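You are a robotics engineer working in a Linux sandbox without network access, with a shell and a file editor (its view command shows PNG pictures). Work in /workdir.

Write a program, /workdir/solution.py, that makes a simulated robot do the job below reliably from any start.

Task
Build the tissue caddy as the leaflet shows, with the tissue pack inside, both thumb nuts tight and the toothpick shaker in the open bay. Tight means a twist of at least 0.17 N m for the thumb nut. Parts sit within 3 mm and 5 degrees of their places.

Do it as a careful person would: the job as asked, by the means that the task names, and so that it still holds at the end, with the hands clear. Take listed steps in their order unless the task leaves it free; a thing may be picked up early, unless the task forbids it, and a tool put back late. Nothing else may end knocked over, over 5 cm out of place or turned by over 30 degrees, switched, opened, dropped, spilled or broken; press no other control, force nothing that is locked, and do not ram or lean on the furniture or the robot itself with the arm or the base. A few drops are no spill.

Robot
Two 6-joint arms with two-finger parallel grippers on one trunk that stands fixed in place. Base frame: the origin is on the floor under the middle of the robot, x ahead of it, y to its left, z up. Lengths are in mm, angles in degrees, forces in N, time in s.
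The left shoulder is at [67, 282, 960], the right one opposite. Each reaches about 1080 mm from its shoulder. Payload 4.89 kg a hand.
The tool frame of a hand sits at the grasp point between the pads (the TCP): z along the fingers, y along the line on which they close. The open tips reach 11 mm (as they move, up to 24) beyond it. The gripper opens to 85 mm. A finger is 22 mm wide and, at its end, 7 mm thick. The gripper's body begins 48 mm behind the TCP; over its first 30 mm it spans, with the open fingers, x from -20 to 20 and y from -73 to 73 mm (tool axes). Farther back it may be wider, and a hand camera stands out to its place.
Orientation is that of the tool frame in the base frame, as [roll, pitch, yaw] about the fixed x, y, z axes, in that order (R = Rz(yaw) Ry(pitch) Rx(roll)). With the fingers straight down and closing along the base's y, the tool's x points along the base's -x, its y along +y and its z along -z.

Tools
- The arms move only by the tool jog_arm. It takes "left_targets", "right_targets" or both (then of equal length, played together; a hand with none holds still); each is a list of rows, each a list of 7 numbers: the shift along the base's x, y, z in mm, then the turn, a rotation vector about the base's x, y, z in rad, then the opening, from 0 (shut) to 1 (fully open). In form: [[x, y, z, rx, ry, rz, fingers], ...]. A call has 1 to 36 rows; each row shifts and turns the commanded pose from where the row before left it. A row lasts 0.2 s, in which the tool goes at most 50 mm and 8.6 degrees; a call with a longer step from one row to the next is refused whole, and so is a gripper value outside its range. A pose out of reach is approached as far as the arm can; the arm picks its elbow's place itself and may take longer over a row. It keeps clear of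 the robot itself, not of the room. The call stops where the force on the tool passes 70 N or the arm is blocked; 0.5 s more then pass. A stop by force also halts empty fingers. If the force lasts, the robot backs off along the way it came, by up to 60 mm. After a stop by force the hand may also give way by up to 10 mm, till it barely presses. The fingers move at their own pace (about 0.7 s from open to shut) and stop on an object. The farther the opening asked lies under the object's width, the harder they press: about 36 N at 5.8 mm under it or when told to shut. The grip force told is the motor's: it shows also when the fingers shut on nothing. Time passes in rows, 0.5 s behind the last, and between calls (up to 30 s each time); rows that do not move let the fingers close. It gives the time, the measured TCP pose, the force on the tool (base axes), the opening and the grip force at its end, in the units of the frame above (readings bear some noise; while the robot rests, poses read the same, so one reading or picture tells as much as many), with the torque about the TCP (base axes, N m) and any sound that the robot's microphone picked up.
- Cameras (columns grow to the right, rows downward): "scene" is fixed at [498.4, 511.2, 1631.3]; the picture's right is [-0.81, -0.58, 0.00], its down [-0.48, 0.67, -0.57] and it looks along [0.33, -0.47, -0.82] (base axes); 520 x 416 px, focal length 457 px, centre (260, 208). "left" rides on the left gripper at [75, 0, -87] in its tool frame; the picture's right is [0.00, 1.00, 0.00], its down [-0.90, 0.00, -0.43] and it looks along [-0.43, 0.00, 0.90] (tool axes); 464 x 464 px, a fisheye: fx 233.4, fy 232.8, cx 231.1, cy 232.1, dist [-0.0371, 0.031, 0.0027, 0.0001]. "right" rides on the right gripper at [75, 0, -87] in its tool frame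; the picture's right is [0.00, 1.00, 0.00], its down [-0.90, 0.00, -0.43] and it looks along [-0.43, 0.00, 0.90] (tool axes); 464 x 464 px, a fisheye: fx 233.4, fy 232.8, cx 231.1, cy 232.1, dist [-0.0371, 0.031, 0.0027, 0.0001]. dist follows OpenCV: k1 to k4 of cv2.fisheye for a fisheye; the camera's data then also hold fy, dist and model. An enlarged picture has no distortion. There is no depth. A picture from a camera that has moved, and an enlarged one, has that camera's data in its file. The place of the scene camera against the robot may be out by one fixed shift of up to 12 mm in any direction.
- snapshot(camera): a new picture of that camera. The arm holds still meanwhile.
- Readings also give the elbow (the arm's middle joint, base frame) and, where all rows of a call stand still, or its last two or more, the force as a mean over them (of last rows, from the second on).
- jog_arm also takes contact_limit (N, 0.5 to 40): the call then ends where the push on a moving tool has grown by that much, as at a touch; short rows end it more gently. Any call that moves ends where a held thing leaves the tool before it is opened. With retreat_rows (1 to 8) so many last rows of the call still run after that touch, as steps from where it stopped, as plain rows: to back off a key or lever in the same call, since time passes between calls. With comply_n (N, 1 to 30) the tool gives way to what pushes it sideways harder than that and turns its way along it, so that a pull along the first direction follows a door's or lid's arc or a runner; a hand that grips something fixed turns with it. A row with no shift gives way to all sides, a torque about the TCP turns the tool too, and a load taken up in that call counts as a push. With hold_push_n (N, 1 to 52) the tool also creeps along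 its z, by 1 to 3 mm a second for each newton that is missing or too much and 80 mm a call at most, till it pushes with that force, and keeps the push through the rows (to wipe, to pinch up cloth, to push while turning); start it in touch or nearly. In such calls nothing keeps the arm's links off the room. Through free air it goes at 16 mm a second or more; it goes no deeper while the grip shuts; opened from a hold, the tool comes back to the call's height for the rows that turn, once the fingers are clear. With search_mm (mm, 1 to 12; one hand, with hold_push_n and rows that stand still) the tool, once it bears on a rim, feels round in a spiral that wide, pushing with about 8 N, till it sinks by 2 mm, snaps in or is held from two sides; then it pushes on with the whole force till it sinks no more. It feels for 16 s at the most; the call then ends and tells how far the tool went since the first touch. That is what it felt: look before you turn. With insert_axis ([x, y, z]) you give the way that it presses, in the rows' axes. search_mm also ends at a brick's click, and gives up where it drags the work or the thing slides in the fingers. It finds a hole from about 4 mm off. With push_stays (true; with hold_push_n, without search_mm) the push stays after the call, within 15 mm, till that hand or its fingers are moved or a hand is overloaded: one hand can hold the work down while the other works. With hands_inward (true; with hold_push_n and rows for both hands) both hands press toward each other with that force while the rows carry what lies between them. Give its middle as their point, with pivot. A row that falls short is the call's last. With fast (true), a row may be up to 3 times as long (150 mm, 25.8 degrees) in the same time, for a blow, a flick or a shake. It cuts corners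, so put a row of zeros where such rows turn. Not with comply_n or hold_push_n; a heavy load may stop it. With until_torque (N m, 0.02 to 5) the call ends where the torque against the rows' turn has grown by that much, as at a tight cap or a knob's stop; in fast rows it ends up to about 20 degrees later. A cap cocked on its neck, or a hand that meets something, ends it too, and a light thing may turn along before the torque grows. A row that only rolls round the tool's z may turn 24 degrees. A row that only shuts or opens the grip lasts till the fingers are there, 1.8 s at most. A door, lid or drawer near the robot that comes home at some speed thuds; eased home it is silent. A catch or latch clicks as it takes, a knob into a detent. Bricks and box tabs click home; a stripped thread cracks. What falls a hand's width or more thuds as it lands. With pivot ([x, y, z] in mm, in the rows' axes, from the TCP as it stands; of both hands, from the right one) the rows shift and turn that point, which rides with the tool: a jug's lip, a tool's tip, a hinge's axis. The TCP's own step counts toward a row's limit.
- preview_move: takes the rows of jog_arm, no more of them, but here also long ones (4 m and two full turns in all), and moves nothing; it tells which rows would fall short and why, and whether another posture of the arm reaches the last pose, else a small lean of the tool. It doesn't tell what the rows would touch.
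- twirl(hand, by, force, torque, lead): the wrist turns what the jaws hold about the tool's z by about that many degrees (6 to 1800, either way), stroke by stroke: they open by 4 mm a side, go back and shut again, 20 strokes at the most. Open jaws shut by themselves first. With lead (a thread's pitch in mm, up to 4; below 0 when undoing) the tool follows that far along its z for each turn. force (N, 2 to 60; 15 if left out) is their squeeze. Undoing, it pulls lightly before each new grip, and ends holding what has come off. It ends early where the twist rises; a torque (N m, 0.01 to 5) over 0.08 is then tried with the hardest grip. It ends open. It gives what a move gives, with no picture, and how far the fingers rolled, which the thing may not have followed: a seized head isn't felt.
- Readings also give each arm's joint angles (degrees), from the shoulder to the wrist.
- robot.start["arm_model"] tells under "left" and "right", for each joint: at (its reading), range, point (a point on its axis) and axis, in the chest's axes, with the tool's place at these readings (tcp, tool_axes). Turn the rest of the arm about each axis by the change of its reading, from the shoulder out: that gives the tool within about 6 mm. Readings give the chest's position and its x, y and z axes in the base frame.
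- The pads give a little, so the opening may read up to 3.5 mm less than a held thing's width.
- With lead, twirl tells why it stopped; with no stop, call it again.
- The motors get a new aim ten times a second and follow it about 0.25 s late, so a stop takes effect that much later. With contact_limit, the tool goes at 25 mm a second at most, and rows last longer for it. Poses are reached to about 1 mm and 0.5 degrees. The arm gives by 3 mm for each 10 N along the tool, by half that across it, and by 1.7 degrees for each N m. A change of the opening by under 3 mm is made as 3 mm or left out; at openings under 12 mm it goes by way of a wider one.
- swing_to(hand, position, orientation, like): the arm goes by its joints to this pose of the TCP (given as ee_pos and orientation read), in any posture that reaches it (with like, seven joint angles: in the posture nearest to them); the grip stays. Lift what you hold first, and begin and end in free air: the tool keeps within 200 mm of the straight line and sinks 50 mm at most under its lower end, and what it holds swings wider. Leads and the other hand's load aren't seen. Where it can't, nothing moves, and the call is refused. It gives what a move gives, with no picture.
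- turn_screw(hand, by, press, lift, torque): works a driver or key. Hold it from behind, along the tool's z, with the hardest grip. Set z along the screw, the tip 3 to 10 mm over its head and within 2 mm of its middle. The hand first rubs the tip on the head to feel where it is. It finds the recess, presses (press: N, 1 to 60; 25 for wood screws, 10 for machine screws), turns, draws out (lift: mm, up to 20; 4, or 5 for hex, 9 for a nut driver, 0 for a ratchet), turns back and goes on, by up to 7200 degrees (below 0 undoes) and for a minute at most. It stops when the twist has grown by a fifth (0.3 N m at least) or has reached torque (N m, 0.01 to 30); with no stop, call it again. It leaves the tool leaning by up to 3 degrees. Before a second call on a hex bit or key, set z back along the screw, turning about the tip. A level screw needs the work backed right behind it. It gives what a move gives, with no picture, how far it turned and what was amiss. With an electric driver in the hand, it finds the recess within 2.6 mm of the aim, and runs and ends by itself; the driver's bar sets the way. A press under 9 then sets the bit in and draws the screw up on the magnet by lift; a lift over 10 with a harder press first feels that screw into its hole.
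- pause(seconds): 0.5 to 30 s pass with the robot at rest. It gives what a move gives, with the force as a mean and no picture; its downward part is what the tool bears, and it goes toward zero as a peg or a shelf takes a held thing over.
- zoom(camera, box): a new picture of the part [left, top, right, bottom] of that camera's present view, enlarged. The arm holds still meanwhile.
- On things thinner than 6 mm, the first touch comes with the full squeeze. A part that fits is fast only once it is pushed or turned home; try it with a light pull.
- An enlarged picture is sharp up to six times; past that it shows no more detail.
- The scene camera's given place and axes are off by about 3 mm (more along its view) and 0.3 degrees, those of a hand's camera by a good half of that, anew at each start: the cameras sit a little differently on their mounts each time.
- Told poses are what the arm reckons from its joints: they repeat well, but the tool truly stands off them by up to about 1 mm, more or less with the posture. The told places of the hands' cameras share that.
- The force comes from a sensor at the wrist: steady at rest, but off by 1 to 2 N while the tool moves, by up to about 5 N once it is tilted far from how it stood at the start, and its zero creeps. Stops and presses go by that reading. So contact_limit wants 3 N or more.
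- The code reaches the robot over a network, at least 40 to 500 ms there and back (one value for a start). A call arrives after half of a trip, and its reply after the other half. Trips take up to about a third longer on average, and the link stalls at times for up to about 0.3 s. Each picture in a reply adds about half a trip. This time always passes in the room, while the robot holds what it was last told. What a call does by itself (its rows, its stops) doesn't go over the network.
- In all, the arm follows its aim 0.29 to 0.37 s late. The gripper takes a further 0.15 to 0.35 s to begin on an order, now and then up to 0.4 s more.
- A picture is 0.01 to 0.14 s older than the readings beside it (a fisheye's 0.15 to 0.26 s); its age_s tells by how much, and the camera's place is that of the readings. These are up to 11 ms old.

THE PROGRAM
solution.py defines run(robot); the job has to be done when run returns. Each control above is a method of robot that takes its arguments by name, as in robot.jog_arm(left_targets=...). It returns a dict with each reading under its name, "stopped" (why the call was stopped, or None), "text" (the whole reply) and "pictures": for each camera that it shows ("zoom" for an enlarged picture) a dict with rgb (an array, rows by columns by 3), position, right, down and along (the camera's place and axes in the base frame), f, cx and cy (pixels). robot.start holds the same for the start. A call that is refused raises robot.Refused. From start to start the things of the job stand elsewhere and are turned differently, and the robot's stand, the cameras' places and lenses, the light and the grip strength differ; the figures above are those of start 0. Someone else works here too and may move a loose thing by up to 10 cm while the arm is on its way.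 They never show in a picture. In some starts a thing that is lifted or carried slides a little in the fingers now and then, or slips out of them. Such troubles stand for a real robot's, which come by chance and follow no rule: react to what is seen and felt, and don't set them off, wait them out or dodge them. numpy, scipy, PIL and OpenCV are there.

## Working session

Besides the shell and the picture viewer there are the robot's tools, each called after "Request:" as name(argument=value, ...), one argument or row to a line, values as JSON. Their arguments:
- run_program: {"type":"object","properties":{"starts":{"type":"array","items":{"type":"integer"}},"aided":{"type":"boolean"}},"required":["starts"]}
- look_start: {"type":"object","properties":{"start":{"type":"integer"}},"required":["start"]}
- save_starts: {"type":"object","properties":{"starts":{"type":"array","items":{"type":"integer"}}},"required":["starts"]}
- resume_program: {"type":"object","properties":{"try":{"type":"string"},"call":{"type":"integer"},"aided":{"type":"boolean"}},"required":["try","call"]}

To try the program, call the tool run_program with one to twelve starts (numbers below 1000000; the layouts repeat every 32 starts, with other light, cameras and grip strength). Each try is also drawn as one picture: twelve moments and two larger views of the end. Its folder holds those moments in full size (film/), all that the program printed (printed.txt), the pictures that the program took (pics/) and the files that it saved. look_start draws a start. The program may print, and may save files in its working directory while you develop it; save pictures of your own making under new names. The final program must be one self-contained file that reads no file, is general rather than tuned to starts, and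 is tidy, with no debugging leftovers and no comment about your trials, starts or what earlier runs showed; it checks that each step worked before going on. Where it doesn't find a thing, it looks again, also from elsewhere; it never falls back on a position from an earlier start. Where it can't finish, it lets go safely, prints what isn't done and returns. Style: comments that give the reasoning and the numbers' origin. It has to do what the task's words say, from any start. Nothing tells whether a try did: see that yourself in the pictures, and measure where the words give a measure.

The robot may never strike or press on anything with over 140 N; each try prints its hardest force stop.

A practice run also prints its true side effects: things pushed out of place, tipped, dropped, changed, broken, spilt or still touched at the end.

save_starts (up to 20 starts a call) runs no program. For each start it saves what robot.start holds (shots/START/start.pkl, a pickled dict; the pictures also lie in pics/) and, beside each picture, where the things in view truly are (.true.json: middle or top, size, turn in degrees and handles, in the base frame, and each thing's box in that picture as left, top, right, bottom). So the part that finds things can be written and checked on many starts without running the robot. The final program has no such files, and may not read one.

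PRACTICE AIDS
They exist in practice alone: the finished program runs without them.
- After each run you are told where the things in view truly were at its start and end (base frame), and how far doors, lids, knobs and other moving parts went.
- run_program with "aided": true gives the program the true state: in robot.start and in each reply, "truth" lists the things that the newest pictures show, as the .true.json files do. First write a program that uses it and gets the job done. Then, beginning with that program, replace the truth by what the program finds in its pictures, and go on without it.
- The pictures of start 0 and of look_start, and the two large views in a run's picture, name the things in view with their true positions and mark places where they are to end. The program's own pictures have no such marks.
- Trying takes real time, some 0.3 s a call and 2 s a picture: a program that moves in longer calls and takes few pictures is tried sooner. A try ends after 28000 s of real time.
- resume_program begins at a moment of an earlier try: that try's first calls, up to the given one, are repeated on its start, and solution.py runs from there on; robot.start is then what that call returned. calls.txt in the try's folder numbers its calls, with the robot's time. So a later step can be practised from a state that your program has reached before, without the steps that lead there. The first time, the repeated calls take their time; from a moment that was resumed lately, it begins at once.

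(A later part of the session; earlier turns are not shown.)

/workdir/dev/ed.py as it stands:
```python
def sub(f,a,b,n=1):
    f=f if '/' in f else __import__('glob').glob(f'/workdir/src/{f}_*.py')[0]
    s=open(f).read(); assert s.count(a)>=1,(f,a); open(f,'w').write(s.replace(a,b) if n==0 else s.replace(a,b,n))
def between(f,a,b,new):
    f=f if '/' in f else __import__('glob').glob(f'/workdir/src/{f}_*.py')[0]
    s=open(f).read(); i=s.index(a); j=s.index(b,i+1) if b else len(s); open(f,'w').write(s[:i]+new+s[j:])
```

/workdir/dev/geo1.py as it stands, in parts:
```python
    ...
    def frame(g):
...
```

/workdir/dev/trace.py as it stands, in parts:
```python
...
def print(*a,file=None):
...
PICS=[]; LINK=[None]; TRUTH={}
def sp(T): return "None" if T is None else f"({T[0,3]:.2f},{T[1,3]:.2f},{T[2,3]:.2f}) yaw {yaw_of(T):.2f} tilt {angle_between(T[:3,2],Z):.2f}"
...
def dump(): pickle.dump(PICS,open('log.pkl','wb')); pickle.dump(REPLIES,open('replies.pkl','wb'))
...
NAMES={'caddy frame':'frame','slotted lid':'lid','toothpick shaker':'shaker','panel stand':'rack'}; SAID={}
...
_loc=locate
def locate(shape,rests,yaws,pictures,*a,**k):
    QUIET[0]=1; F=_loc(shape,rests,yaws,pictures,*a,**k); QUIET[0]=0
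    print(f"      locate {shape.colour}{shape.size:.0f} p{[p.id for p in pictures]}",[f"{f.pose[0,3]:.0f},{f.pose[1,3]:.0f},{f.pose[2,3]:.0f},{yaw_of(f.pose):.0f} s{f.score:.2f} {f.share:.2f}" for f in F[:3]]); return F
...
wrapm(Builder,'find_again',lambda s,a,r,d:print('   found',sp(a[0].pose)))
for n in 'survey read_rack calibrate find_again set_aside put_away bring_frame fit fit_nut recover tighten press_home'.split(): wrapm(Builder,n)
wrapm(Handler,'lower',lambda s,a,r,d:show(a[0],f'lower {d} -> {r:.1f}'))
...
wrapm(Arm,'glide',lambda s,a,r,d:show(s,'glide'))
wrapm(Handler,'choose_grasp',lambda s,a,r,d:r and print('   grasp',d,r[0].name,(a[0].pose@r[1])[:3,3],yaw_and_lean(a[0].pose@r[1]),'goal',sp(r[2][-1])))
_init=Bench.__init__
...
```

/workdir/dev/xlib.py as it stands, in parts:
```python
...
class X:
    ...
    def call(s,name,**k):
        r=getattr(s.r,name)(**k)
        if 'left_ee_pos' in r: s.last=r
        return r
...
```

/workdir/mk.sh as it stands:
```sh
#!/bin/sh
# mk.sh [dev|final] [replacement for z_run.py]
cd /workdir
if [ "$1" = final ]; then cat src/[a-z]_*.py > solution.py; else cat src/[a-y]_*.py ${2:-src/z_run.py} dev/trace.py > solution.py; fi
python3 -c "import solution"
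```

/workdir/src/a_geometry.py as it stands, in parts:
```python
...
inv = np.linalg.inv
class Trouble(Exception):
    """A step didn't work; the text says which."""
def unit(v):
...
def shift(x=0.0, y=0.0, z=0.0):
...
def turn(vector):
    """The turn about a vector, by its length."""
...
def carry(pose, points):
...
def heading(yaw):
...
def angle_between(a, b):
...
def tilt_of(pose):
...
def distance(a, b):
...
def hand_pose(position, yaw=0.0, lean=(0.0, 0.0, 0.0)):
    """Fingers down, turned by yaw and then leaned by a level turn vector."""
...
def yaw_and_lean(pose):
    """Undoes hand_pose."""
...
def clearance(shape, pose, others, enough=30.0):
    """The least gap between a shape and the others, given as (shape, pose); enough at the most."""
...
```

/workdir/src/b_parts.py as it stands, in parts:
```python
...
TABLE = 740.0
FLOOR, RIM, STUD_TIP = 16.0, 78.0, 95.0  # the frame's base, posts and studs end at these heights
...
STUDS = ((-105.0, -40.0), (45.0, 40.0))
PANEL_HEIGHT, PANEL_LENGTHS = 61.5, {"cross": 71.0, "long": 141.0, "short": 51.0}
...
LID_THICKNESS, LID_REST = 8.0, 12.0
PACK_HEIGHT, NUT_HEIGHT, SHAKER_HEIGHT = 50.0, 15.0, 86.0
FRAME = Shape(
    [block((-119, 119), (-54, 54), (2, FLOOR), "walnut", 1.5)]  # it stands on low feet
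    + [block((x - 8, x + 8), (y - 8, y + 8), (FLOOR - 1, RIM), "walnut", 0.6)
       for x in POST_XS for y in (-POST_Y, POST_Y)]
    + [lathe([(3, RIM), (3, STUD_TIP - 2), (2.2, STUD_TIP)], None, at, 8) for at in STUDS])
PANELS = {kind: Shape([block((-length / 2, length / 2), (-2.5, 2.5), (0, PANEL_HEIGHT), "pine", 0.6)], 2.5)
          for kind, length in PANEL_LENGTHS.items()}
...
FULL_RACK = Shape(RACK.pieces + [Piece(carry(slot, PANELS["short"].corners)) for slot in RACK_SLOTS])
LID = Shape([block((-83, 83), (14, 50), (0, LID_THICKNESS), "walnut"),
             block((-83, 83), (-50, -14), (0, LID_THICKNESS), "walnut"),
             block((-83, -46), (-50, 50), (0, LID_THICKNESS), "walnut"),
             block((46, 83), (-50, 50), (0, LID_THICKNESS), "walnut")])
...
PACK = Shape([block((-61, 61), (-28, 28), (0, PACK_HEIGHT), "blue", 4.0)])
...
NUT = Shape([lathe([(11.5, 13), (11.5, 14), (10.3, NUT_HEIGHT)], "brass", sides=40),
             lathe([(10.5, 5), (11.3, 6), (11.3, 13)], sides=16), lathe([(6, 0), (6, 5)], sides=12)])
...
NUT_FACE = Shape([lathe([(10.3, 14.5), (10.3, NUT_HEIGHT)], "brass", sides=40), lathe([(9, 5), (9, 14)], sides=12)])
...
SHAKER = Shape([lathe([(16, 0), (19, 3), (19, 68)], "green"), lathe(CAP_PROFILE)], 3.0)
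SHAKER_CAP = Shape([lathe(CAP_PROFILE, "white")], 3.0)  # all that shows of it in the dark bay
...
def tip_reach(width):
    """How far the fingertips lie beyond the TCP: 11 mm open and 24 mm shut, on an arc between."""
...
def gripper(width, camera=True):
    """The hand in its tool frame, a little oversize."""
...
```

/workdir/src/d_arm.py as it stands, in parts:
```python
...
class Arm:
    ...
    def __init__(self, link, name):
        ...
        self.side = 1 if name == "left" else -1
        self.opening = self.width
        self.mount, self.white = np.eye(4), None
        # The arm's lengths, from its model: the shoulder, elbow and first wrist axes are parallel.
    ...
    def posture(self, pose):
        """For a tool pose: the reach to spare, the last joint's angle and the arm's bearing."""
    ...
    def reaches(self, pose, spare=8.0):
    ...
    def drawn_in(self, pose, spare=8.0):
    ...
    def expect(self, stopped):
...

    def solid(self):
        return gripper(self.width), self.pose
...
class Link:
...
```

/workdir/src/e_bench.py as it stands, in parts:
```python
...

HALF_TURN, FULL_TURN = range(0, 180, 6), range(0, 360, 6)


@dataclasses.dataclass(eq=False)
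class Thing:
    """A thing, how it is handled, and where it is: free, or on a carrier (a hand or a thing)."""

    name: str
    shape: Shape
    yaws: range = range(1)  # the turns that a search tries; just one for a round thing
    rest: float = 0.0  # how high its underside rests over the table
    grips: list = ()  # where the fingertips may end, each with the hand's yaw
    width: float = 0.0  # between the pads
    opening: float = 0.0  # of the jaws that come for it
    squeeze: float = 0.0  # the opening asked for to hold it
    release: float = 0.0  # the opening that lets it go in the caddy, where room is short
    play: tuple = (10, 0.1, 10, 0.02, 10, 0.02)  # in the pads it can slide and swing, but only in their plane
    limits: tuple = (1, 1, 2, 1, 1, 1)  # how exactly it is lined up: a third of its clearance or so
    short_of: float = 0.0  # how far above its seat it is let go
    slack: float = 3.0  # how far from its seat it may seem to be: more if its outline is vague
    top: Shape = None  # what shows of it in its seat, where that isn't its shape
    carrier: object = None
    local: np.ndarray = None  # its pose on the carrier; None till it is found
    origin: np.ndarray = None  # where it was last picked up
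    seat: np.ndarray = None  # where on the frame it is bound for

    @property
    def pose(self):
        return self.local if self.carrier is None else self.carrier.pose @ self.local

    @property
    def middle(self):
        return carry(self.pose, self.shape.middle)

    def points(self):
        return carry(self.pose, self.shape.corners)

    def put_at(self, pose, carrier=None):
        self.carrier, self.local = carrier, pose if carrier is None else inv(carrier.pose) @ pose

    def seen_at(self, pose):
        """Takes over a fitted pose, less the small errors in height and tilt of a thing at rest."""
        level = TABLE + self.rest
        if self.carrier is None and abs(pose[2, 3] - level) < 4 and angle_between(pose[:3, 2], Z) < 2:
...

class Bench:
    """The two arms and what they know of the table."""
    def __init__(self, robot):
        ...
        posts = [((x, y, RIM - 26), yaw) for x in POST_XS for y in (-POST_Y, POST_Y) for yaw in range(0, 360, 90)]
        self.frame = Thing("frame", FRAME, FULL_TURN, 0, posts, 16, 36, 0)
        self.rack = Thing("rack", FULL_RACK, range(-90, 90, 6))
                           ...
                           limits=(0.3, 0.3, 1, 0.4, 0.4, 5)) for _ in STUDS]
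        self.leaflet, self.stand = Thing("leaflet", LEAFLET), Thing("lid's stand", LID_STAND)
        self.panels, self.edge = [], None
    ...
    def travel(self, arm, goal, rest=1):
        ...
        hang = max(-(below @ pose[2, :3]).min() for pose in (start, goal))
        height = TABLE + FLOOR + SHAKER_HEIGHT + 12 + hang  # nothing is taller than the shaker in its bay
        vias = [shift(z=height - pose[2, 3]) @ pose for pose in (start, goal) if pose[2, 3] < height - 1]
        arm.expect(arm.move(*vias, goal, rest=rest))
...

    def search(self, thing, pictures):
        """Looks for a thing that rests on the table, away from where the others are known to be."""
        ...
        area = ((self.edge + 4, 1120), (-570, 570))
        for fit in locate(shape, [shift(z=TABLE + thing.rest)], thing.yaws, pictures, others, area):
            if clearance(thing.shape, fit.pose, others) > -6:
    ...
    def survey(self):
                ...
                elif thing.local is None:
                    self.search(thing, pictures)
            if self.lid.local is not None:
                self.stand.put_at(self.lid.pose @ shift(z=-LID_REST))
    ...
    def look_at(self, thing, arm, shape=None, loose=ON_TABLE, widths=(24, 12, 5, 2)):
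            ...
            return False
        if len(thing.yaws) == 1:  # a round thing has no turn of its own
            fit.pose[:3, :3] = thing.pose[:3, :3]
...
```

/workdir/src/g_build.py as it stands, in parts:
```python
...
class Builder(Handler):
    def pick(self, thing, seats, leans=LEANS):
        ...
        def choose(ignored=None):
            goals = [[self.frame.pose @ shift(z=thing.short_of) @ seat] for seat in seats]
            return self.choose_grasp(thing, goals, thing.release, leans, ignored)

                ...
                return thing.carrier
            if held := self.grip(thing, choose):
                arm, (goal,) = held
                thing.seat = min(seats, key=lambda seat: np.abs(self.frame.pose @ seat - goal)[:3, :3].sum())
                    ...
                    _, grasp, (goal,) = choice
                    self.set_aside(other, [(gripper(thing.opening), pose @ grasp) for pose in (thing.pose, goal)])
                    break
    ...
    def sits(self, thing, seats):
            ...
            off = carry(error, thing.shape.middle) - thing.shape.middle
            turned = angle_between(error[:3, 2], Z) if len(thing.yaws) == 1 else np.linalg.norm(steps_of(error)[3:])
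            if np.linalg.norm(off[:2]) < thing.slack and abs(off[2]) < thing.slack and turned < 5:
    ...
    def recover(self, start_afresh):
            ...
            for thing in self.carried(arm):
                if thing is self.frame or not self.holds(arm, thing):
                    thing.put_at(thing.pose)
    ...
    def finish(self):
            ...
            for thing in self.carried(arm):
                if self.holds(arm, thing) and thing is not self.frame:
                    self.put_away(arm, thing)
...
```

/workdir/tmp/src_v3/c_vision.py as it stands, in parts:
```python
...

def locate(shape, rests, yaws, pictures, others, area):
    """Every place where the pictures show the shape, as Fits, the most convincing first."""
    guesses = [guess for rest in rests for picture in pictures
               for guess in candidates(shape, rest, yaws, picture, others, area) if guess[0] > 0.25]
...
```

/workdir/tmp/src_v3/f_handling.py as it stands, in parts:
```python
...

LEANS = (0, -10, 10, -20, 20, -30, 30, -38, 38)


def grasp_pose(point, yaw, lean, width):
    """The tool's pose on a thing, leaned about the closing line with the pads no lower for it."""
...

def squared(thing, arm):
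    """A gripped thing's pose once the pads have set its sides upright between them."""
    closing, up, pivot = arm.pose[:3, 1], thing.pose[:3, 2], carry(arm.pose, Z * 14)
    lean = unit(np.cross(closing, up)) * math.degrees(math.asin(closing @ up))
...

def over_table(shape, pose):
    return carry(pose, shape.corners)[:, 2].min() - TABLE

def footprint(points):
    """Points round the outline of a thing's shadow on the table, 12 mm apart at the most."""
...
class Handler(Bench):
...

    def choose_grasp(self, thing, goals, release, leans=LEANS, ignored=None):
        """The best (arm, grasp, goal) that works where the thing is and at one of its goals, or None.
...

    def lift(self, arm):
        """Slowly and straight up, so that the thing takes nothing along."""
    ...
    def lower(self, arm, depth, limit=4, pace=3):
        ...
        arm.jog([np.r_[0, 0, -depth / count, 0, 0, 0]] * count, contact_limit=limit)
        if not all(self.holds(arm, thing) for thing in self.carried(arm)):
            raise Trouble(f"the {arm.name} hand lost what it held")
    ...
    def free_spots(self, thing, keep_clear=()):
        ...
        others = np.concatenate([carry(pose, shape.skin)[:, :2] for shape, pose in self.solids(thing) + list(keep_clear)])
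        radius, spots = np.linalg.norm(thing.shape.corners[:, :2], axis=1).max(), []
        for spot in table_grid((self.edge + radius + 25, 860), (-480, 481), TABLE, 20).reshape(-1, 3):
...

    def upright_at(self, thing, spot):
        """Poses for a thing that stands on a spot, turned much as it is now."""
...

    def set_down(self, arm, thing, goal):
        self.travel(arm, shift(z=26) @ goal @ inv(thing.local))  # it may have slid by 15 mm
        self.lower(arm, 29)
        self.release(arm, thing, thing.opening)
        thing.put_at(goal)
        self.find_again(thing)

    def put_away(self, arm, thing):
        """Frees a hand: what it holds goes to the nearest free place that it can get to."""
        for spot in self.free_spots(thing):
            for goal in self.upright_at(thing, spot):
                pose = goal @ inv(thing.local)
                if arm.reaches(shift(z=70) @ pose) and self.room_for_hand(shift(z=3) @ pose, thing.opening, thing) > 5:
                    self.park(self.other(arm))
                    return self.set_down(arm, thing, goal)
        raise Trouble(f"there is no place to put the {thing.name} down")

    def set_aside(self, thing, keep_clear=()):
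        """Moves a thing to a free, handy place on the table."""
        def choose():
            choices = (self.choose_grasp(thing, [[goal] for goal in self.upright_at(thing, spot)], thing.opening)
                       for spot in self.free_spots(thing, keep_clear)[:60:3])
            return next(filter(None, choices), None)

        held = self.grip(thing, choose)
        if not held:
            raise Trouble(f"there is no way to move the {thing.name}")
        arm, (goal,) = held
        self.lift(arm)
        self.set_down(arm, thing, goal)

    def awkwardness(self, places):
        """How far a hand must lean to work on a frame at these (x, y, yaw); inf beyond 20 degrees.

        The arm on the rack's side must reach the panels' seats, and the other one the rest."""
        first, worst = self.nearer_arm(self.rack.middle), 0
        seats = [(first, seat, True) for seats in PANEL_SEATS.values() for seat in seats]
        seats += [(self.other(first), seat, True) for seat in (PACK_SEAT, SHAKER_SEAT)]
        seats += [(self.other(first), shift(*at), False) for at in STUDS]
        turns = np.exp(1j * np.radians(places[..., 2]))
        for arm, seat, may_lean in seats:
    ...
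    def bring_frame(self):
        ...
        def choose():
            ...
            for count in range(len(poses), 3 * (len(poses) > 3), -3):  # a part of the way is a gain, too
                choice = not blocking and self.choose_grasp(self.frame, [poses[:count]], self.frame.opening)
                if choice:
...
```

```bash
cd /workdir && cat > tmp/e.py <<'EOF'
exec(open('/workdir/dev/ed.py').read())
between('e','HALF_TURN, FULL_TURN','class Bench:','''ONE_WAY, HALF_TURN, FULL_TURN = range(1), range(0, 180, 6), range(0, 360, 6)


def over_table(shape, pose):
    return carry(pose, shape.corners)[:, 2].min() - TABLE


def laid(shape, pose, up, spot):
    """The pose, turned till the shape's direction up is upright and moved to a spot on the table."""
    up = pose[:3, :3] @ up
    pose = turn(unit(np.cross(up, Z)) * angle_between(up, Z)) @ pose
    return shift(*(spot[:2] - carry(pose, shape.middle)[:2]), -over_table(shape, pose)) @ pose


@dataclasses.dataclass(eq=False)
class Thing:
    """A thing, how it is handled, and where it is: free, or on a carrier (a hand or a thing)."""

    name: str
    shape: Shape
    yaws: range = ONE_WAY  # the turns that a search tries; just one for a round thing
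    levels: tuple = (0,)  # how high over the table its underside may rest
    falls: tuple = ()  # the turn vectors that lay it down, in the ways that it can lie
    grips: list = ()  # where the fingertips may end, each with the hand's yaw
    width: float = 0.0  # between the pads
    opening: float = 0.0  # of the jaws that come for it
    release: float = 0.0  # the opening that lets it go in the caddy, where room is short
    play: tuple = (10, 0.1, 10, 0.02, 10, 0.02)  # in the pads it can slide and swing, but only in their plane
    limits: tuple = (1, 1, 2, 1, 1, 1)  # how exactly it is lined up: a third of its clearance or so
    short_of: float = 0.0  # how far above its seat it is let go
    slack: float = 3.0  # how far from its seat it may seem to be: more if its outline is vague
    top: Shape = None  # what shows of it in its seat, where that isn't its shape
    carrier: object = None
    local: np.ndarray = None  # its pose on the carrier; None till it is found
    origin: np.ndarray = None  # where it was last picked up
    seat: np.ndarray = None  # where on the frame it is bound for

    @property
    def pose(self):
        return self.local if self.carrier is None else self.carrier.pose @ self.local

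    @property
    def middle(self):
        return carry(self.pose, self.shape.middle)

    @property
    def round(self):
        return self.yaws == ONE_WAY

    @property
    def up(self):
        """Which of its own directions points up, in the rest that is nearest to its pose."""
        up = self.pose[2, :3]
        if self.round and abs(up[2]) < 0.9:
            return up
        axis = np.abs(up).argmax()
        return np.eye(3)[axis] * np.sign(up[axis])

    @property
    def fallen(self):
        return self.up[2] < 1

    def points(self):
        return carry(self.pose, self.shape.corners)

    def rests(self, fallen):
        """Its poses at rest over x = y = 0, each with the turns about the vertical to try."""
        ways = [(np.zeros(3), self.yaws)]
        ways += [(fall, ONE_WAY if self.round and 180 in fall else FULL_TURN) for fall in self.falls if fallen]
        return [(shift(z=level) @ laid(self.shape, turn(fall), turn(fall)[2, :3], np.zeros(2)), yaws)
                for level in self.levels[:None if fallen else 1] for fall, yaws in ways]

    def put_at(self, pose, carrier=None):
        self.carrier, self.local = carrier, pose if carrier is None else inv(carrier.pose) @ pose

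    def seen_at(self, pose):
        """Takes over a fitted pose, less the small errors in height and tilt of a thing at rest."""
        self.put_at(pose, self.carrier)
        if self.carrier is None and angle_between(pose[2, :3], self.up) < 2:
            for level in self.levels:
                if abs(over_table(self.shape, pose) - level) < 4:
                    self.local = shift(z=level) @ laid(self.shape, pose, self.up, self.middle)


def both_ways(point):
    """A grip with the camera on either side."""
    return [(point, 0), (point, 180)]


def all_ways(height):
    return [((0, 0, height), yaw) for yaw in range(0, 360, 15)]


def new_panel(kind):
    # Neighbours in the rack stand 27 mm apart, which leaves room for jaws opened to 19 mm. Beside
    # the pack there is no room for a finger, so a long panel slides the last 10 mm alone. The
    # grooves leave 0.7 mm across and 1.3 mm along.
    depth, short_of = (20, 10) if kind == "long" else (25, 0)
    yaw_limit = min(0.28, math.degrees(0.36 / PANEL_LENGTHS[kind]))
    return Thing(f"{kind} panel", PANELS[kind], HALF_TURN, falls=(X * 90,),
                 grips=both_ways((0, 0, PANEL_HEIGHT - depth)), width=5, opening=19, release=14,
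                 play=(10, 0.3, 10, 0.02, 10, 0.1), limits=(0.45, 0.18, 1, 0.22, 0.3, yaw_limit), short_of=short_of)


''')
between('e','        self.frame = Thing("frame"','        self.leaflet, self.stand','''        self.frame = Thing("frame", FRAME, FULL_TURN, (2,), grips=posts, width=16, opening=36)
        self.rack = Thing("rack", FULL_RACK, range(-90, 90, 6))
        # The lid is wider than the jaws open: one finger goes into its slot. Only on its stand is
        # there room for the fingertips to reach past it.
        strips = [grip for y in (32, -32) for z in (-8, 1.6) for grip in both_ways((0, y, z))]
        self.lid = Thing("lid", LID, HALF_TURN, (LID_REST, 0), grips=strips, width=36, opening=52, release=46,
                         play=(10, 1, 4, 1, 6, 0.3), limits=(0.4, 0.4, 1, 0.4, 0.4, 0.25), slack=5)
        self.pack = Thing("tissue pack", PACK, HALF_TURN, falls=(X * 90, Y * 90), grips=both_ways((0, 0, 22)),
                          width=56, opening=74, release=66, limits=(0.6, 0.6, 1, 0.6, 0.6, 1), slack=6)
        self.shaker = Thing("shaker", SHAKER, falls=(Y * 89,), grips=all_ways(56) + all_ways(70), width=40,
                            opening=56, release=47, limits=(0.5, 0.5, 1, 0.4, 0.4, 5), slack=6, top=SHAKER_CAP)
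        self.nuts = [Thing("thumb nut", NUT, falls=(Y * 47, Y * 90, Y * 180), grips=all_ways(2), width=23,
                           opening=38, release=33, limits=(0.3, 0.3, 1, 0.4, 0.4, 5)) for _ in STUDS]
''')
sub('e','''        height = TABLE + FLOOR + SHAKER_HEIGHT + 12 + hang  # nothing is taller than the shaker in its bay
''','''        tops = [carry(pose, shape.corners)[:, 2].max() for shape, pose in self.solids(self.leaflet, *loads)
                if over_table(shape, pose) < 60]
        height = max([TABLE + FLOOR + SHAKER_HEIGHT] + tops) + 12 + hang
''')
sub('e','def search(self, thing, pictures):','def search(self, thing, pictures, fallen=True):')
sub('e','locate(shape, [shift(z=TABLE + thing.rest)], thing.yaws, pictures, others, area)','locate(shape, thing.rests(fallen), pictures, others, area)')
sub('e','''                    self.search(thing, pictures)
''','''                    self.search(thing, pictures, fallen=False)
''')
sub('e','''        if len(thing.yaws) == 1:  # a round thing has no turn of its own''','''        if thing.round and abs(thing.up[2]) == 1:  # it has no turn of its own''')
sub('c','def locate(shape, rests, yaws, pictures, others, area):','def locate(shape, rests, pictures, others, area):')
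sub('c','guesses = [guess for rest in rests for picture','guesses = [guess for rest, yaws in rests for picture')
sub('dev/trace.py','def locate(shape,rests,yaws,pictures','def locate(shape,rests,pictures')
sub('dev/trace.py','_loc(shape,rests,yaws,pictures','_loc(shape,rests,pictures')
sub('g','if len(thing.yaws) == 1 else','if thing.round else')

between('f','def grasp_pose(','def squared(','''@dataclasses.dataclass(eq=False)
class Grasp:
    pose: np.ndarray  # the tool's, on the thing
    width: float  # between the pads
    opening: float  # of the jaws that come for it
    cost: float


def usual_grasps(thing, leans=LEANS):
    """Grasps from over a thing's top, leaned about the closing line with the pads no lower for it.

    Best are an upright hand and a deep grip."""
    return [Grasp(hand_pose(np.add(point, Z * 11 * abs(math.sin(math.radians(lean)))), yaw) @ turn(Y * lean)
                  @ shift(z=-tip_reach(thing.width)), thing.width, thing.opening, abs(lean) + point[2] / 2)
            for point, yaw in thing.grips for lean in leans]


def pinches(thing, ups, closing, leans):
    """Grasps across a fallen thing that keep the pads' corners off the table, with either of ups up."""
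    width, grasps = np.ptp(thing.shape.corners @ closing), []
    for lean in leans * int(width < 75):
        approach = -carry(turn(closing * lean), ups[0])
        tips = thing.shape.middle + 8 * approach + Z * 2.5 * (thing.shape is NUT)
        # So that even a nut is held well enough, it may drop the last 3 mm into its new rest.
        for up, gap in zip(ups, (1.6, 1.6 - DROP)):
            corner = tips @ up - 11 * np.linalg.norm(np.cross(approach, up))
            tips = tips + up * max(0, (thing.shape.corners @ up).min() + gap - corner)
        for across in (closing, -closing):
            pose = shift(*(tips - tip_reach(width) * approach))
            pose[:3, :3] = np.column_stack([np.cross(across, approach), across, approach])
            grasps.append(Grasp(pose, width, min(width + 16, 85), abs(lean)))
    return grasps


def level_directions(thing):
    """The directions that are level in a fallen thing's rest, and square to its sides."""
    if thing.round:
        return [heading(yaw) for yaw in range(0, 360, 30)] if thing.up[2] == -1 else [unit(np.cross(thing.up, Z))]
    return [axis for axis in (X, Y, Z) if not axis @ thing.up]


def carrying_grasps(thing):
    """Grasps to move a thing just as it lies."""
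    if not thing.fallen:
        return usual_grasps(thing)
    return [grasp for closing in level_directions(thing) for grasp in pinches(thing, [thing.up], closing, LEANS)]


def next_ups(thing):
    """The ways up that lead a fallen thing toward upright, each by a quarter turn at the most."""
    if thing.up[2] > -0.9 and np.ptp(thing.shape.corners @ unit(np.cross(thing.up, Z))) < 75:
        return [Z]
    return level_directions(thing) if thing.round else [X, -X]


''')
sub('f','LEANS = (0, -10, 10, -20, 20, -30, 30, -38, 38)\n','LEANS = (0, -10, 10, -20, 20, -30, 30, -38, 38)\nDROP = 3.0\n')
between('f','def over_table(','def footprint','')
between('f','    def choose_grasp(','    def lift(','''    def choose_grasp(self, thing, grasps, goals, release=None, ignored=None, start=None):
        """The best (arm, grasp, goal) that works where the thing is and at one of its goals, or None.

        A goal is a list of the poses that the thing passes through."""
        start, options = thing.pose if start is None else start, []
        for arm in self.arms:
            for grasp in grasps:
                here = start @ grasp.pose
                if not (arm.reaches(here, 12) and arm.reaches(shift(z=70) @ here)):
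                    continue
                for goal in goals:
                    poses = [pose @ grasp.pose for pose in goal]
                    if arm.reaches(poses[-1]) and all(arm.reaches(shift(z=70) @ pose) for pose in poses):
                        rolls = [arm.posture(pose)[1] for pose in [here] + poses]
                        if np.abs(np.diff(rolls[1:])).max(initial=0) < 90:
                            # An easy wrist and the nearer arm are better.
                            cost = grasp.cost + np.abs(rolls).max() / 15 - arm.side * here[1, 3] / 25
                            options.append((cost, arm, grasp, goal))
        best, least = None, np.inf
        for cost, arm, grasp, goal in sorted(options, key=lambda option: option[0]):
            if cost >= least:
                break
            stages = [(start, grasp.opening), (goal[-1], release or grasp.opening)]
            stages += [(pose, grasp.width) for pose in goal[:-1:2]]
            room = 30
            if thing is self.frame:
                room = 4 + clearance(gripper(grasp.opening), grasp.pose, [(FRAME, np.eye(4))])
            for pose, opening in stages:
                if room > 1:
                    room = min(room, self.room_for_hand(pose @ grasp.pose, opening, thing, ignored))
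            cost += 3 * max(0, 10 - room)
            if room > 1 and cost < least:
                best, least = (arm, grasp, goal), cost
        return best

    def grip(self, thing, choose):
        """Closes a hand on a thing where choose() says; gives (arm, goal), or None without a grasp."""
        for attempt in range(4):
            choice = choose()
            if not choice:
                return None
            arm, grasp, goal = choice
            self.doubted.add(thing)
            self.park(self.other(arm))
            before, arm.grasp, arm.opening = thing.pose, grasp, grasp.opening
            self.travel(arm, before @ grasp.pose @ shift(z=-100))
            if not self.look_at(thing, arm):
                raise Trouble(f"the {thing.name} isn't where it was")
            if distance(before, thing.pose) > 10 or angle_between(before[:3, 0], thing.pose[:3, 0]) > 6:
                continue
            pose = thing.pose @ grasp.pose
            arm.expect(arm.move(pose @ shift(z=-45), rest=1))
            if not arm.move(pose, speed=5, contact_limit=5):
                arm.set_opening(grasp.width - 7)  # which gives the full squeeze
                # The jaws have centred it, and somebody may have moved it as they came.
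                face = NUT_FACE if thing in self.nuts else None
                if arm.holds() and (thing.fallen or self.look_at(thing, arm, face, ON_LEVEL) or attempt > 1):
                    if distance(thing.pose @ grasp.pose, arm.pose) < 6:
                        thing.origin = thing.pose
                        thing.put_at(thing.pose if thing is self.frame else squared(thing, arm), arm)
                        return arm, goal
            arm.set_opening(grasp.opening)
            arm.move(arm.pose @ shift(z=-100))
        raise Trouble(f"the {thing.name} can't be gripped")

''')
sub('f','''    closing, up, pivot = arm.pose[:3, 1], thing.pose[:3, 2], carry(arm.pose, Z * 14)''','''    closing, up, pivot = arm.pose[:3, 1], thing.pose[:3, :3] @ thing.up, carry(arm.pose, Z * 14)''')
sub('f','''        if not all(self.holds(arm, thing) for thing in self.carried(arm)):''','''        if self.carried(arm) and not arm.holds():''')
between('f','    def upright_at(','    def awkwardness','''    def set_down(self, arm, thing, goal):
        """Lowers a held thing that is near its goal onto the table, and sees where it has come to rest."""
        arm.expect(arm.move(shift(z=26) @ goal @ inv(thing.local)))  # it may have slid by 15 mm
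        self.lower(arm, 29)
        self.release(arm, thing, arm.grasp.opening)
        thing.put_at(goal)
        arm.expect(arm.move(arm.drawn_in(arm.pose @ shift(z=-60))))
        self.find_again(thing)

    def carry_to(self, arm, thing, goal):
        self.park(self.other(arm))
        self.travel(arm, shift(z=26) @ goal @ inv(thing.local))
        self.set_down(arm, thing, goal)

    def put_away(self, arm, thing):
        """Frees a hand: what it holds goes to the nearest free place that it can get to."""
        for spot in self.free_spots(thing):
            for goal in laid_at(thing, spot):
                pose = shift(z=DROP) @ goal @ inv(thing.local)
                if (arm.reaches(pose) and arm.reaches(shift(z=70) @ pose)
                        and self.room_for_hand(pose, arm.grasp.opening, thing) > 5):
                    return self.carry_to(arm, thing, goal)
        raise Trouble(f"there is no place to put the {thing.name} down")

    def set_aside(self, thing, keep_clear=(), suits=lambda pose: True):
        """Moves a thing to a free, handy place on the table."""
        def choose():
            grasps = carrying_grasps(thing)
            choices = (self.choose_grasp(thing, grasps, [[goal] for goal in laid_at(thing, spot) if suits(goal)])
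                       for spot in self.free_spots(thing, keep_clear)[::3])
            return next(filter(None, choices), None)

        held = self.grip(thing, choose)
        if not held:
            raise Trouble(f"there is no way to move the {thing.name}")
        arm, (goal,) = held
        self.lift(arm)
        self.carry_to(arm, thing, goal)

    def choose_tipping(self, thing, start):
        """An (arm, grasp, goal) that tips a fallen thing over on the spot, one rest nearer to upright.

        The hand takes it leaning one way and lets go leaning the other way. It can lean by 53
        degrees with its camera on top, and by 37 with the camera underneath."""
        for up in next_ups(thing) * int(over_table(thing.shape, start) < 1):
            angle, closing = angle_between(thing.up, up), unit(np.cross(thing.up, up))
            grasps = pinches(thing, [thing.up, up], closing, (0.41 * angle, 0.59 * angle))
            goal = shift(z=DROP) @ laid(thing.shape, start, up, carry(start, thing.shape.middle))
            if choice := self.choose_grasp(thing, grasps, [[goal]], start=start):
                return choice
        return None

    def stand_up(self, thing):
        """Tips a fallen thing till it is upright, first moving it if it has no room for that."""
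        for _ in range(6):
            if not thing.fallen:
                return
            if held := self.grip(thing, lambda: self.choose_tipping(thing, thing.pose)):
                arm, (goal,) = held
                self.lift(arm)
                self.set_down(arm, thing, shift(z=-DROP) @ goal)
            else:
                self.set_aside(thing, suits=lambda pose: self.choose_tipping(thing, pose))
        raise Trouble(f"the {thing.name} can't be set upright")

''')
sub('f','def footprint(','''def laid_at(thing, spot):
    """Poses for a thing on a spot: turned much as it is now, or any way if it has fallen."""
    yaws = range(0, 360, 30) if thing.fallen and thing.up[2] > -1 else (0, -30, 30)
    return [laid(thing.shape, turn(Z * yaw) @ thing.pose, thing.up, spot) for yaw in yaws]


def footprint(''')
sub('f','radius, spots = np.linalg.norm(thing.shape.corners[:, :2], axis=1).max(), []','radius, spots = np.linalg.norm((thing.points() - thing.middle)[:, :2], axis=1).max(), []')
sub('f','self.choose_grasp(self.frame, [poses[:count]], self.frame.opening)','self.choose_grasp(self.frame, usual_grasps(self.frame), [poses[:count]])')
sub('d','''        self.opening = self.width
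''','''        self.opening, self.grasp = self.width, None
''')
sub('d','''    def solid(self):''','''    def holds(self):
        # The pads give, so the opening may read up to 3.5 mm under the thing's width.
        return max(self.grasp.width - 4.5, 1.5) < self.width < self.grasp.width + 2.5

    def solid(self):''')
sub('g','return self.choose_grasp(thing, goals, thing.release, leans, ignored)','return self.choose_grasp(thing, usual_grasps(thing, leans), goals, thing.release, ignored)')
sub('g','''            if held := self.grip(thing, choose):
''','''            self.stand_up(thing)
            if held := self.grip(thing, choose):
''')
sub('g','(gripper(thing.opening), pose @ grasp) for','(gripper(thing.opening), pose @ grasp.pose) for')
sub('g','not self.holds(arm, thing):','not arm.holds():')
sub('g','if self.holds(arm, thing) and thing is not','if arm.holds() and thing is not')
sub('dev/trace.py',"(a[0].pose@r[1])[:3,3],yaw_and_lean(a[0].pose@r[1]),'goal'","(a[0].pose@r[1].pose)[:3,3],yaw_and_lean(a[0].pose@r[1].pose),'goal'")
sub('dev/trace.py',"lambda s,a,r,d:r and print('   grasp'","lambda s,a,r,d:r and not QUIET[0] and print('   grasp'")
sub('dev/trace.py',"recover tighten press_home'","recover tighten press_home stand_up'")
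EOF
python3 tmp/e.py && ./mk.sh dev && python3 - <<'EOF'
exec(open('/workdir/dev/rep.py').read())
# tilted rest of the nut
for t in range(36,52,2): 
    c=carry(turn(Y*t),NUT.corners); k=c[:,2].argsort()[:2]; print(t,NUT.corners[k].round(1).tolist())
EOF
```

```text
36 [[6.0, 0.0, 0.0], [5.2, 3.0, 0.0]]
38 [[6.0, 0.0, 0.0], [5.2, 3.0, 0.0]]
40 [[6.0, 0.0, 0.0], [5.2, 3.0, 0.0]]
42 [[6.0, 0.0, 0.0], [5.2, 3.0, 0.0]]
44 [[6.0, 0.0, 0.0], [10.5, 0.0, 5.0]]
46 [[6.0, 0.0, 0.0], [10.5, 0.0, 5.0]]
48 [[6.0, 0.0, 0.0], [10.5, 0.0, 5.0]]
50 [[10.5, 0.0, 5.0], [11.3, 0.0, 6.0]]
```

```bash
cd /workdir && cat > dev/z_tip.py <<'EOF'

def run(robot):
    global next_ups
    b = Builder(robot); DATA=[]
    def truth_of(thing):
        T=[t for t in b.link.state['truth'] if t['name']==thing.name or NAMES.get(t['name'])==thing.name]
        return min(T,key=lambda t:np.linalg.norm(np.array(t['centre'])-thing.middle))
    def shoot(thing,tag):
        n0=len(PICS); b.look_around(thing.middle,125); t=truth_of(thing); c=np.array(t['centre'])
        arm=b.viewer(c); bearing=arm.posture(hand_pose(c))[2]
        for side,el in ((70,55),(0,80),(-70,55)):
            b.view(arm,view_pose(c,bearing+180+side,el,270),[c+15*np.array(k)-15 for k in np.ndindex(3,3,3)])
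        t=truth_of(thing); print('SHOT',tag,n0,t,'believed',sp(thing.pose))
        DATA.append((tag,n0,t,thing.pose)); pickle.dump(DATA,open('data.pkl','wb'))
        return t
    def find_again(thing):
        t=shoot(thing,'placed'); c=np.array(t['centre'])
        if abs(t['tilt']-tilt_of(thing.pose))>8:
            if t['tilt'] in (0,180): thing.put_at(turn(Y*t['tilt']))
            else: raise Trouble('unknown azimuth')
        thing.put_at(laid(thing.shape,thing.pose,thing.up,c))
    old=b.look_at
    def look_at(thing,arm,*a,**k):
        if not thing.fallen: return old(thing,arm,*a,**k)
        b.photograph(arm,thing.points(),margin=14); t=truth_of(thing)
        DATA.append(('grip',len(PICS)-1,t,thing.pose)); print('GRIP',t)
        thing.put_at(laid(thing.shape,thing.pose,thing.up,np.array(t['centre']))); return True
    b.persist(b.survey); b.persist(b.read_rack); b.persist(b.bring_frame)
    for arm in b.arms: b.persist(b.calibrate,arm)
    b.find_again=find_again; b.look_at=look_at
    true_next=next_ups
    def tip(nut,ups):
        global next_ups
        next_ups=lambda thing: ups(thing)
        try:
            for _ in range(2):
                if held:=b.grip(nut,lambda:b.choose_tipping(nut,nut.pose)):
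                    arm,(goal,)=held; b.lift(arm); b.set_down(arm,nut,shift(z=-DROP)@goal); return
                b.set_aside(nut,suits=lambda pose:b.choose_tipping(nut,pose))
        finally: next_ups=true_next
    rng=np.random.default_rng(int(robot.start['left_ee_pos'][0]*10))
    for k,nut in enumerate(b.nuts):
        try:
            if k==0:
                tip(nut,lambda t:[heading(a) for a in range(0,360,30)])
                tip(nut,lambda t:[-Z])
                b.stand_up(nut)
                tip(nut,lambda t:[carry(turn(Z*a)@turn(Y*47),Z) for a in range(0,360,30)])
                b.stand_up(nut)
            else:
                for _ in range(5):
                    b.set_aside(nut) if _==0 else None
                    grasps=carrying_grasps(nut)
                    arm,_g=b.grip(nut,lambda:b.choose_grasp(nut,grasps,[[nut.pose]]))
                    b.lift(arm); spot=nut.middle; p=arm.pose[:3,3]; yaw=yaw_and_lean(arm.pose)[0]
                    b.travel(arm,hand_pose((*p[:2],TABLE+rng.uniform(70,150)),yaw,heading(rng.uniform(0,360))*rng.uniform(0,35)))
                    nut.put_at(laid(nut.shape,nut.pose,nut.up,nut.middle)); arm.set_opening(45); b.link.call('pause',seconds=2)
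                    t=shoot(nut,'dropped')
                    if t['tilt'] not in (0,180): break
                    nut.put_at(laid(NUT,turn(Y*t['tilt']),Z*(1 if t['tilt']==0 else -1),np.array(t['centre'])))
        except Trouble as e:
            print('TROUBLE',e)
            for arm in b.arms:
                for t in b.carried(arm): t.put_at(laid(t.shape,t.pose,t.up,t.middle)); arm.set_opening(45)
EOF
./mk.sh dev dev/z_tip.py
```

```text
(no output)
```

Request:
run_program(
  starts=[0,2,3,7,9,11],
  aided=true,
)

```text
start 0: the program ran to its end; ended at 625 s after 298 calls; force stops 0; side effects: none; picture: runs/023_start0/film.png
truly, at the start (base frame, mm): caddy frame middle [848.0, 42.0, 787.0], turned -98.0 degrees; cross panel middle [905.0, 253.0, 779.0], turned 13.0 degrees; cross panel middle [884.0, 346.0, 779.0], turned 13.0 degrees; cross panel middle [870.0, 409.0, 779.0], turned 13.0 degrees; long panel middle [863.0, 440.0, 779.0], turned 13.0 degrees; long panel middle [891.0, 315.0, 779.0], turned 13.0 degrees; short panel middle [898.0, 284.0, 779.0], turned 13.0 degrees; short panel middle [877.0, 378.0, 779.0], turned 13.0 degrees; tissue pack middle [686.0, -110.0, 765.0], turned -141.0 degrees; slotted lid middle [875.0, -266.0, 756.0], turned -62.0 degrees; toothpick shaker middle [1000.0, 28.0, 783.0], turned 18.0 degrees; thumb nut middle [711.0, 244.0, 747.0], turned -73.0 degrees; thumb nut middle [946.0, -32.0, 747.0], turned -94.0 degrees
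truly, at the end (base frame, mm): caddy frame middle [781.0, 63.0, 787.0], turned -82.0 degrees; cross panel middle [905.0, 253.0, 779.0], turned 13.0 degrees; cross panel middle [884.0, 346.0, 779.0], turned 13.0 degrees; cross panel middle [870.0, 409.0, 779.0], turned 13.0 degrees; long panel middle [863.0, 440.0, 779.0], turned 13.0 degrees; long panel middle [891.0, 315.0, 779.0], turned 13.0 degrees; short panel middle [898.0, 284.0, 779.0], turned 13.0 degrees; short panel middle [877.0, 378.0, 779.0], turned 13.0 degrees; tissue pack middle [686.0, -110.0, 765.0], turned -141.0 degrees; slotted lid middle [875.0, -266.0, 756.0], turned -62.0 degrees; toothpick shaker middle [1000.0, 28.0, 783.0], turned 18.0 degrees; thumb nut middle [668.0, 209.0, 751.0], turned 98.0 degrees; thumb nut middle [650.0, 72.0, 747.0], turned -6.0 degrees; panel stand middle [884.0, 346.0, 753.0], turned -77.0 degrees

start 2: the program ran to its end; ended at 638 s after 304 calls; force stops 0; side effects: none; picture: runs/023_start2/film.png
truly, at the start (base frame, mm): caddy frame middle [840.0, -125.0, 787.0], turned 2.0 degrees; cross panel middle [866.0, 124.0, 779.0], turned 5.0 degrees; cross panel middle [857.0, 219.0, 779.0], turned 5.0 degrees; cross panel middle [851.0, 283.0, 779.0], turned 5.0 degrees; long panel middle [848.0, 315.0, 779.0], turned 5.0 degrees; long panel middle [860.0, 187.0, 779.0], turned 5.0 degrees; short panel middle [863.0, 156.0, 779.0], turned 5.0 degrees; short panel middle [854.0, 251.0, 779.0], turned 5.0 degrees; tissue pack middle [717.0, -331.0, 765.0], turned 147.0 degrees; slotted lid middle [850.0, -369.0, 756.0], turned -90.0 degrees; toothpick shaker middle [669.0, 266.0, 783.0], turned 66.0 degrees; thumb nut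 middle [685.0, -93.0, 747.0], turned 150.0 degrees; thumb nut middle [679.0, -149.0, 747.0], turned -26.0 degrees; lid rest middle [850.0, -369.0, 746.0], turned -90.0 degrees; panel stand middle [857.0, 219.0, 753.0], turned -85.0 degrees
truly, at the end (base frame, mm): caddy frame middle [745.0, 5.0, 787.0], turned 2.0 degrees; cross panel middle [866.0, 124.0, 779.0], turned 5.0 degrees; cross panel middle [857.0, 219.0, 779.0], turned 5.0 degrees; cross panel middle [851.0, 283.0, 779.0], turned 5.0 degrees; long panel middle [848.0, 315.0, 779.0], turned 5.0 degrees; long panel middle [860.0, 187.0, 779.0], turned 5.0 degrees; short panel middle [863.0, 156.0, 779.0], turned 5.0 degrees; short panel middle [854.0, 251.0, 779.0], turned 5.0 degrees; tissue pack middle [717.0, -331.0, 765.0], turned 147.0 degrees; slotted lid middle [850.0, -369.0, 756.0], turned -90.0 degrees; toothpick shaker middle [669.0, 266.0, 783.0], turned 66.0 degrees; thumb nut middle [832.0, -152.0, 751.0], turned -139.0 degrees; thumb nut middle [631.0, -116.0, 747.0], turned -64.0 degrees; lid rest middle [850.0, -369.0, 746.0], turned -90.0 degrees; leaflet middle [1106.0, 19.0, 873.0], turned -94.0 degrees; panel stand middle [857.0, 219.0, 753.0], turned -85.0 degrees

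start 3: the program ran to its end; ended at 374 s after 164 calls; force stops 0; side effects: none; picture: runs/023_start3/film.png
truly, at the start (base frame, mm): caddy frame middle [861.0, -48.0, 787.0], turned -90.0 degrees; cross panel middle [889.0, 132.0, 779.0], turned -16.0 degrees; cross panel middle [914.0, 225.0, 779.0], turned -16.0 degrees; cross panel middle [932.0, 286.0, 779.0], turned -16.0 degrees; long panel middle [940.0, 317.0, 779.0], turned -16.0 degrees; long panel middle [906.0, 194.0, 779.0], turned -16.0 degrees; short panel middle [897.0, 163.0, 779.0], turned -16.0 degrees; short panel middle [923.0, 256.0, 779.0], turned -16.0 degrees; tissue pack middle [734.0, -257.0, 765.0], turned -127.0 degrees; slotted lid middle [895.0, -273.0, 756.0], turned -88.0 degrees; toothpick shaker middle [698.0, 126.0, 783.0], turned 93.0 degrees; thumb nut middle [742.0, -52.0, 747.0], turned 128.0 degrees; thumb nut middle [750.0, -156.0, 747.0], turned 8.0 degrees; lid rest middle [895.0, -273.0, 746.0], turned -88.0 degrees; black tray middle [215.0, 830.0, 755.0], turned 0.0 degrees
truly, at the end (base frame, mm): caddy frame middle [751.0, 34.0, 787.0], turned -2.0 degrees; cross panel middle [889.0, 132.0, 779.0], turned -16.0 degrees; cross panel middle [914.0, 225.0, 779.0], turned -16.0 degrees; cross panel middle [932.0, 286.0, 779.0], turned -16.0 degrees; long panel middle [940.0, 317.0, 779.0], turned -16.0 degrees; long panel middle [906.0, 194.0, 779.0], turned -16.0 degrees; short panel middle [897.0, 163.0, 779.0], turned -16.0 degrees; short panel middle [923.0, 256.0, 779.0], turned -16.0 degrees; tissue pack middle [734.0, -257.0, 765.0], turned -127.0 degrees; slotted lid middle [895.0, -273.0, 756.0], turned -88.0 degrees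; toothpick shaker middle [745.0, 129.0, 760.0], turned 89.0 degrees; thumb nut middle [760.0, -89.0, 751.0], turned 30.0 degrees; thumb nut middle [709.0, -138.0, 747.0], turned 6.0 degrees; lid rest middle [895.0, -273.0, 746.0], turned -88.0 degrees; panel stand middle [914.0, 225.0, 753.0], turned -106.0 degrees; leaflet middle [1118.0, -168.0, 873.0], turned -106.0 degrees

start 7: the program ran to its end; ended at 727 s after 332 calls; force stops 0; side effects: none; picture: runs/023_start7/film.png
truly, at the start (base frame, mm): caddy frame middle [895.0, -79.0, 787.0], turned 104.0 degrees; cross panel middle [768.0, 145.0, 779.0], turned 0.0 degrees; cross panel middle [767.0, 241.0, 779.0], turned 0.0 degrees; cross panel middle [767.0, 305.0, 779.0], turned 0.0 degrees; long panel middle [767.0, 337.0, 779.0], turned 0.0 degrees; long panel middle [768.0, 209.0, 779.0], turned 0.0 degrees; short panel middle [768.0, 177.0, 779.0], turned 0.0 degrees; short panel middle [767.0, 273.0, 779.0], turned 0.0 degrees; tissue pack middle [762.0, -304.0, 765.0], turned 74.0 degrees; slotted lid middle [913.0, -355.0, 756.0], turned -107.0 degrees; toothpick shaker middle [723.0, -81.0, 783.0], turned 10.0 degrees; thumb nut middle [872.0, 132.0, 747.0], turned 151.0 degrees; thumb nut middle [667.0, -47.0, 747.0], turned -78.0 degrees; panel stand middle [767.0, 241.0, 753.0], turned -90.0 degrees; lid rest middle [913.0, -355.0, 746.0], turned -107.0 degrees
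truly, at the end (base frame, mm): caddy frame middle [737.0, 22.0, 787.0], turned 145.0 degrees; cross panel middle [768.0, 145.0, 779.0], turned 0.0 degrees; cross panel middle [767.0, 241.0, 779.0], turned 0.0 degrees; cross panel middle [767.0, 305.0, 779.0], turned 0.0 degrees; long panel middle [767.0, 337.0, 779.0], turned 0.0 degrees; long panel middle [768.0, 209.0, 779.0], turned 0.0 degrees; short panel middle [768.0, 177.0, 779.0], turned 0.0 degrees; short panel middle [767.0, 273.0, 779.0], turned 0.0 degrees; tissue pack middle [762.0, -304.0, 765.0], turned 74.0 degrees; slotted lid middle [913.0, -355.0, 756.0], turned -107.0 degrees; toothpick shaker middle [723.0, -81.0, 783.0], turned 10.0 degrees; thumb nut middle [820.0, 62.0, 747.0], turned -173.0 degrees; thumb nut middle [629.0, -119.0, 747.0], turned -73.0 degrees; panel stand middle [767.0, 241.0, 753.0], turned -90.0 degrees; leaflet middle [1129.0, 7.0, 873.0], turned -87.0 degrees

start 9: the program ran to its end; ended at 331 s after 166 calls; force stops 0; side effects: none; picture: runs/023_start9/film.png
truly, at the start (base frame, mm): caddy frame middle [874.0, -11.0, 787.0], turned 107.0 degrees; cross panel middle [908.0, 174.0, 779.0], turned 30.0 degrees; cross panel middle [860.0, 257.0, 779.0], turned 30.0 degrees; cross panel middle [828.0, 312.0, 779.0], turned 30.0 degrees; long panel middle [812.0, 340.0, 779.0], turned 30.0 degrees; long panel middle [876.0, 229.0, 779.0], turned 30.0 degrees; short panel middle [892.0, 202.0, 779.0], turned 30.0 degrees; short panel middle [844.0, 285.0, 779.0], turned 30.0 degrees; tissue pack middle [780.0, -272.0, 765.0], turned -38.0 degrees; slotted lid middle [929.0, -296.0, 756.0], turned -85.0 degrees; toothpick shaker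 middle [649.0, 101.0, 783.0], turned -107.0 degrees; thumb nut middle [619.0, 32.0, 747.0], turned 92.0 degrees; thumb nut middle [720.0, 84.0, 747.0], turned -68.0 degrees; panel stand middle [860.0, 257.0, 753.0], turned -60.0 degrees
truly, at the end (base frame, mm): caddy frame middle [777.0, -32.0, 787.0], turned 60.0 degrees; cross panel middle [913.0, 174.0, 779.0], turned 31.0 degrees; cross panel middle [863.0, 256.0, 779.0], turned 31.0 degrees; cross panel middle [830.0, 311.0, 779.0], turned 31.0 degrees; long panel middle [813.0, 339.0, 779.0], turned 31.0 degrees; long panel middle [889.0, 233.0, 779.0], turned 31.0 degrees; short panel middle [896.0, 202.0, 779.0], turned 31.0 degrees; short panel middle [847.0, 284.0, 779.0], turned 31.0 degrees; tissue pack middle [780.0, -272.0, 765.0], turned -38.0 degrees; slotted lid middle [929.0, -296.0, 756.0], turned -85.0 degrees; toothpick shaker middle [649.0, 101.0, 783.0], turned -107.0 degrees; thumb nut middle [627.0, -9.0, 751.0], turned 67.0 degrees; thumb nut middle [669.0, 198.0, 747.0], turned -68.0 degrees; panel stand middle [863.0, 256.0, 753.0], turned -59.0 degrees; lid rest middle [929.0, -296.0, 746.0], turned -85.0 degrees

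start 11: the program ran to its end; ended at 605 s after 291 calls; force stops 0; side effects: none; picture: runs/023_start11/film.png
truly, at the start (base frame, mm): caddy frame middle [860.0, -37.0, 787.0], turned -104.0 degrees; cross panel middle [824.0, 185.0, 779.0], turned 4.0 degrees; cross panel middle [817.0, 280.0, 779.0], turned 4.0 degrees; cross panel middle [812.0, 344.0, 779.0], turned 4.0 degrees; long panel middle [810.0, 376.0, 779.0], turned 4.0 degrees; long panel middle [819.0, 248.0, 779.0], turned 4.0 degrees; short panel middle [822.0, 216.0, 779.0], turned 4.0 degrees; short panel middle [815.0, 312.0, 779.0], turned 4.0 degrees; tissue pack middle [690.0, -245.0, 765.0], turned -137.0 degrees; slotted lid middle [847.0, -313.0, 756.0], turned -105.0 degrees; toothpick shaker middle [967.0, 142.0, 783.0], turned 45.0 degrees; thumb nut middle [671.0, 30.0, 747.0], turned -31.0 degrees; thumb nut middle [1006.0, -211.0, 747.0], turned 177.0 degrees; lid rest middle [847.0, -313.0, 746.0], turned -105.0 degrees; black tray middle [215.0, 880.0, 755.0], turned 0.0 degrees
truly, at the end (base frame, mm): caddy frame middle [771.0, -20.0, 787.0], turned -113.0 degrees; cross panel middle [824.0, 185.0, 779.0], turned 4.0 degrees; cross panel middle [817.0, 280.0, 779.0], turned 4.0 degrees; cross panel middle [812.0, 344.0, 779.0], turned 4.0 degrees; long panel middle [810.0, 376.0, 779.0], turned 4.0 degrees; long panel middle [819.0, 248.0, 779.0], turned 4.0 degrees; short panel middle [822.0, 216.0, 779.0], turned 4.0 degrees; short panel middle [815.0, 312.0, 779.0], turned 4.0 degrees; tissue pack middle [690.0, -245.0, 765.0], turned -137.0 degrees; slotted lid middle [847.0, -313.0, 756.0], turned -105.0 degrees; toothpick shaker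 middle [967.0, 142.0, 783.0], turned 45.0 degrees; thumb nut middle [654.0, 48.0, 747.0], turned 30.0 degrees; thumb nut middle [844.0, -206.0, 747.0], turned -108.0 degrees; lid rest middle [847.0, -313.0, 746.0], turned -105.0 degrees; leaflet middle [1129.0, 72.0, 873.0], turned -88.0 degrees; panel stand middle [817.0, 280.0, 753.0], turned -86.0 degrees
```

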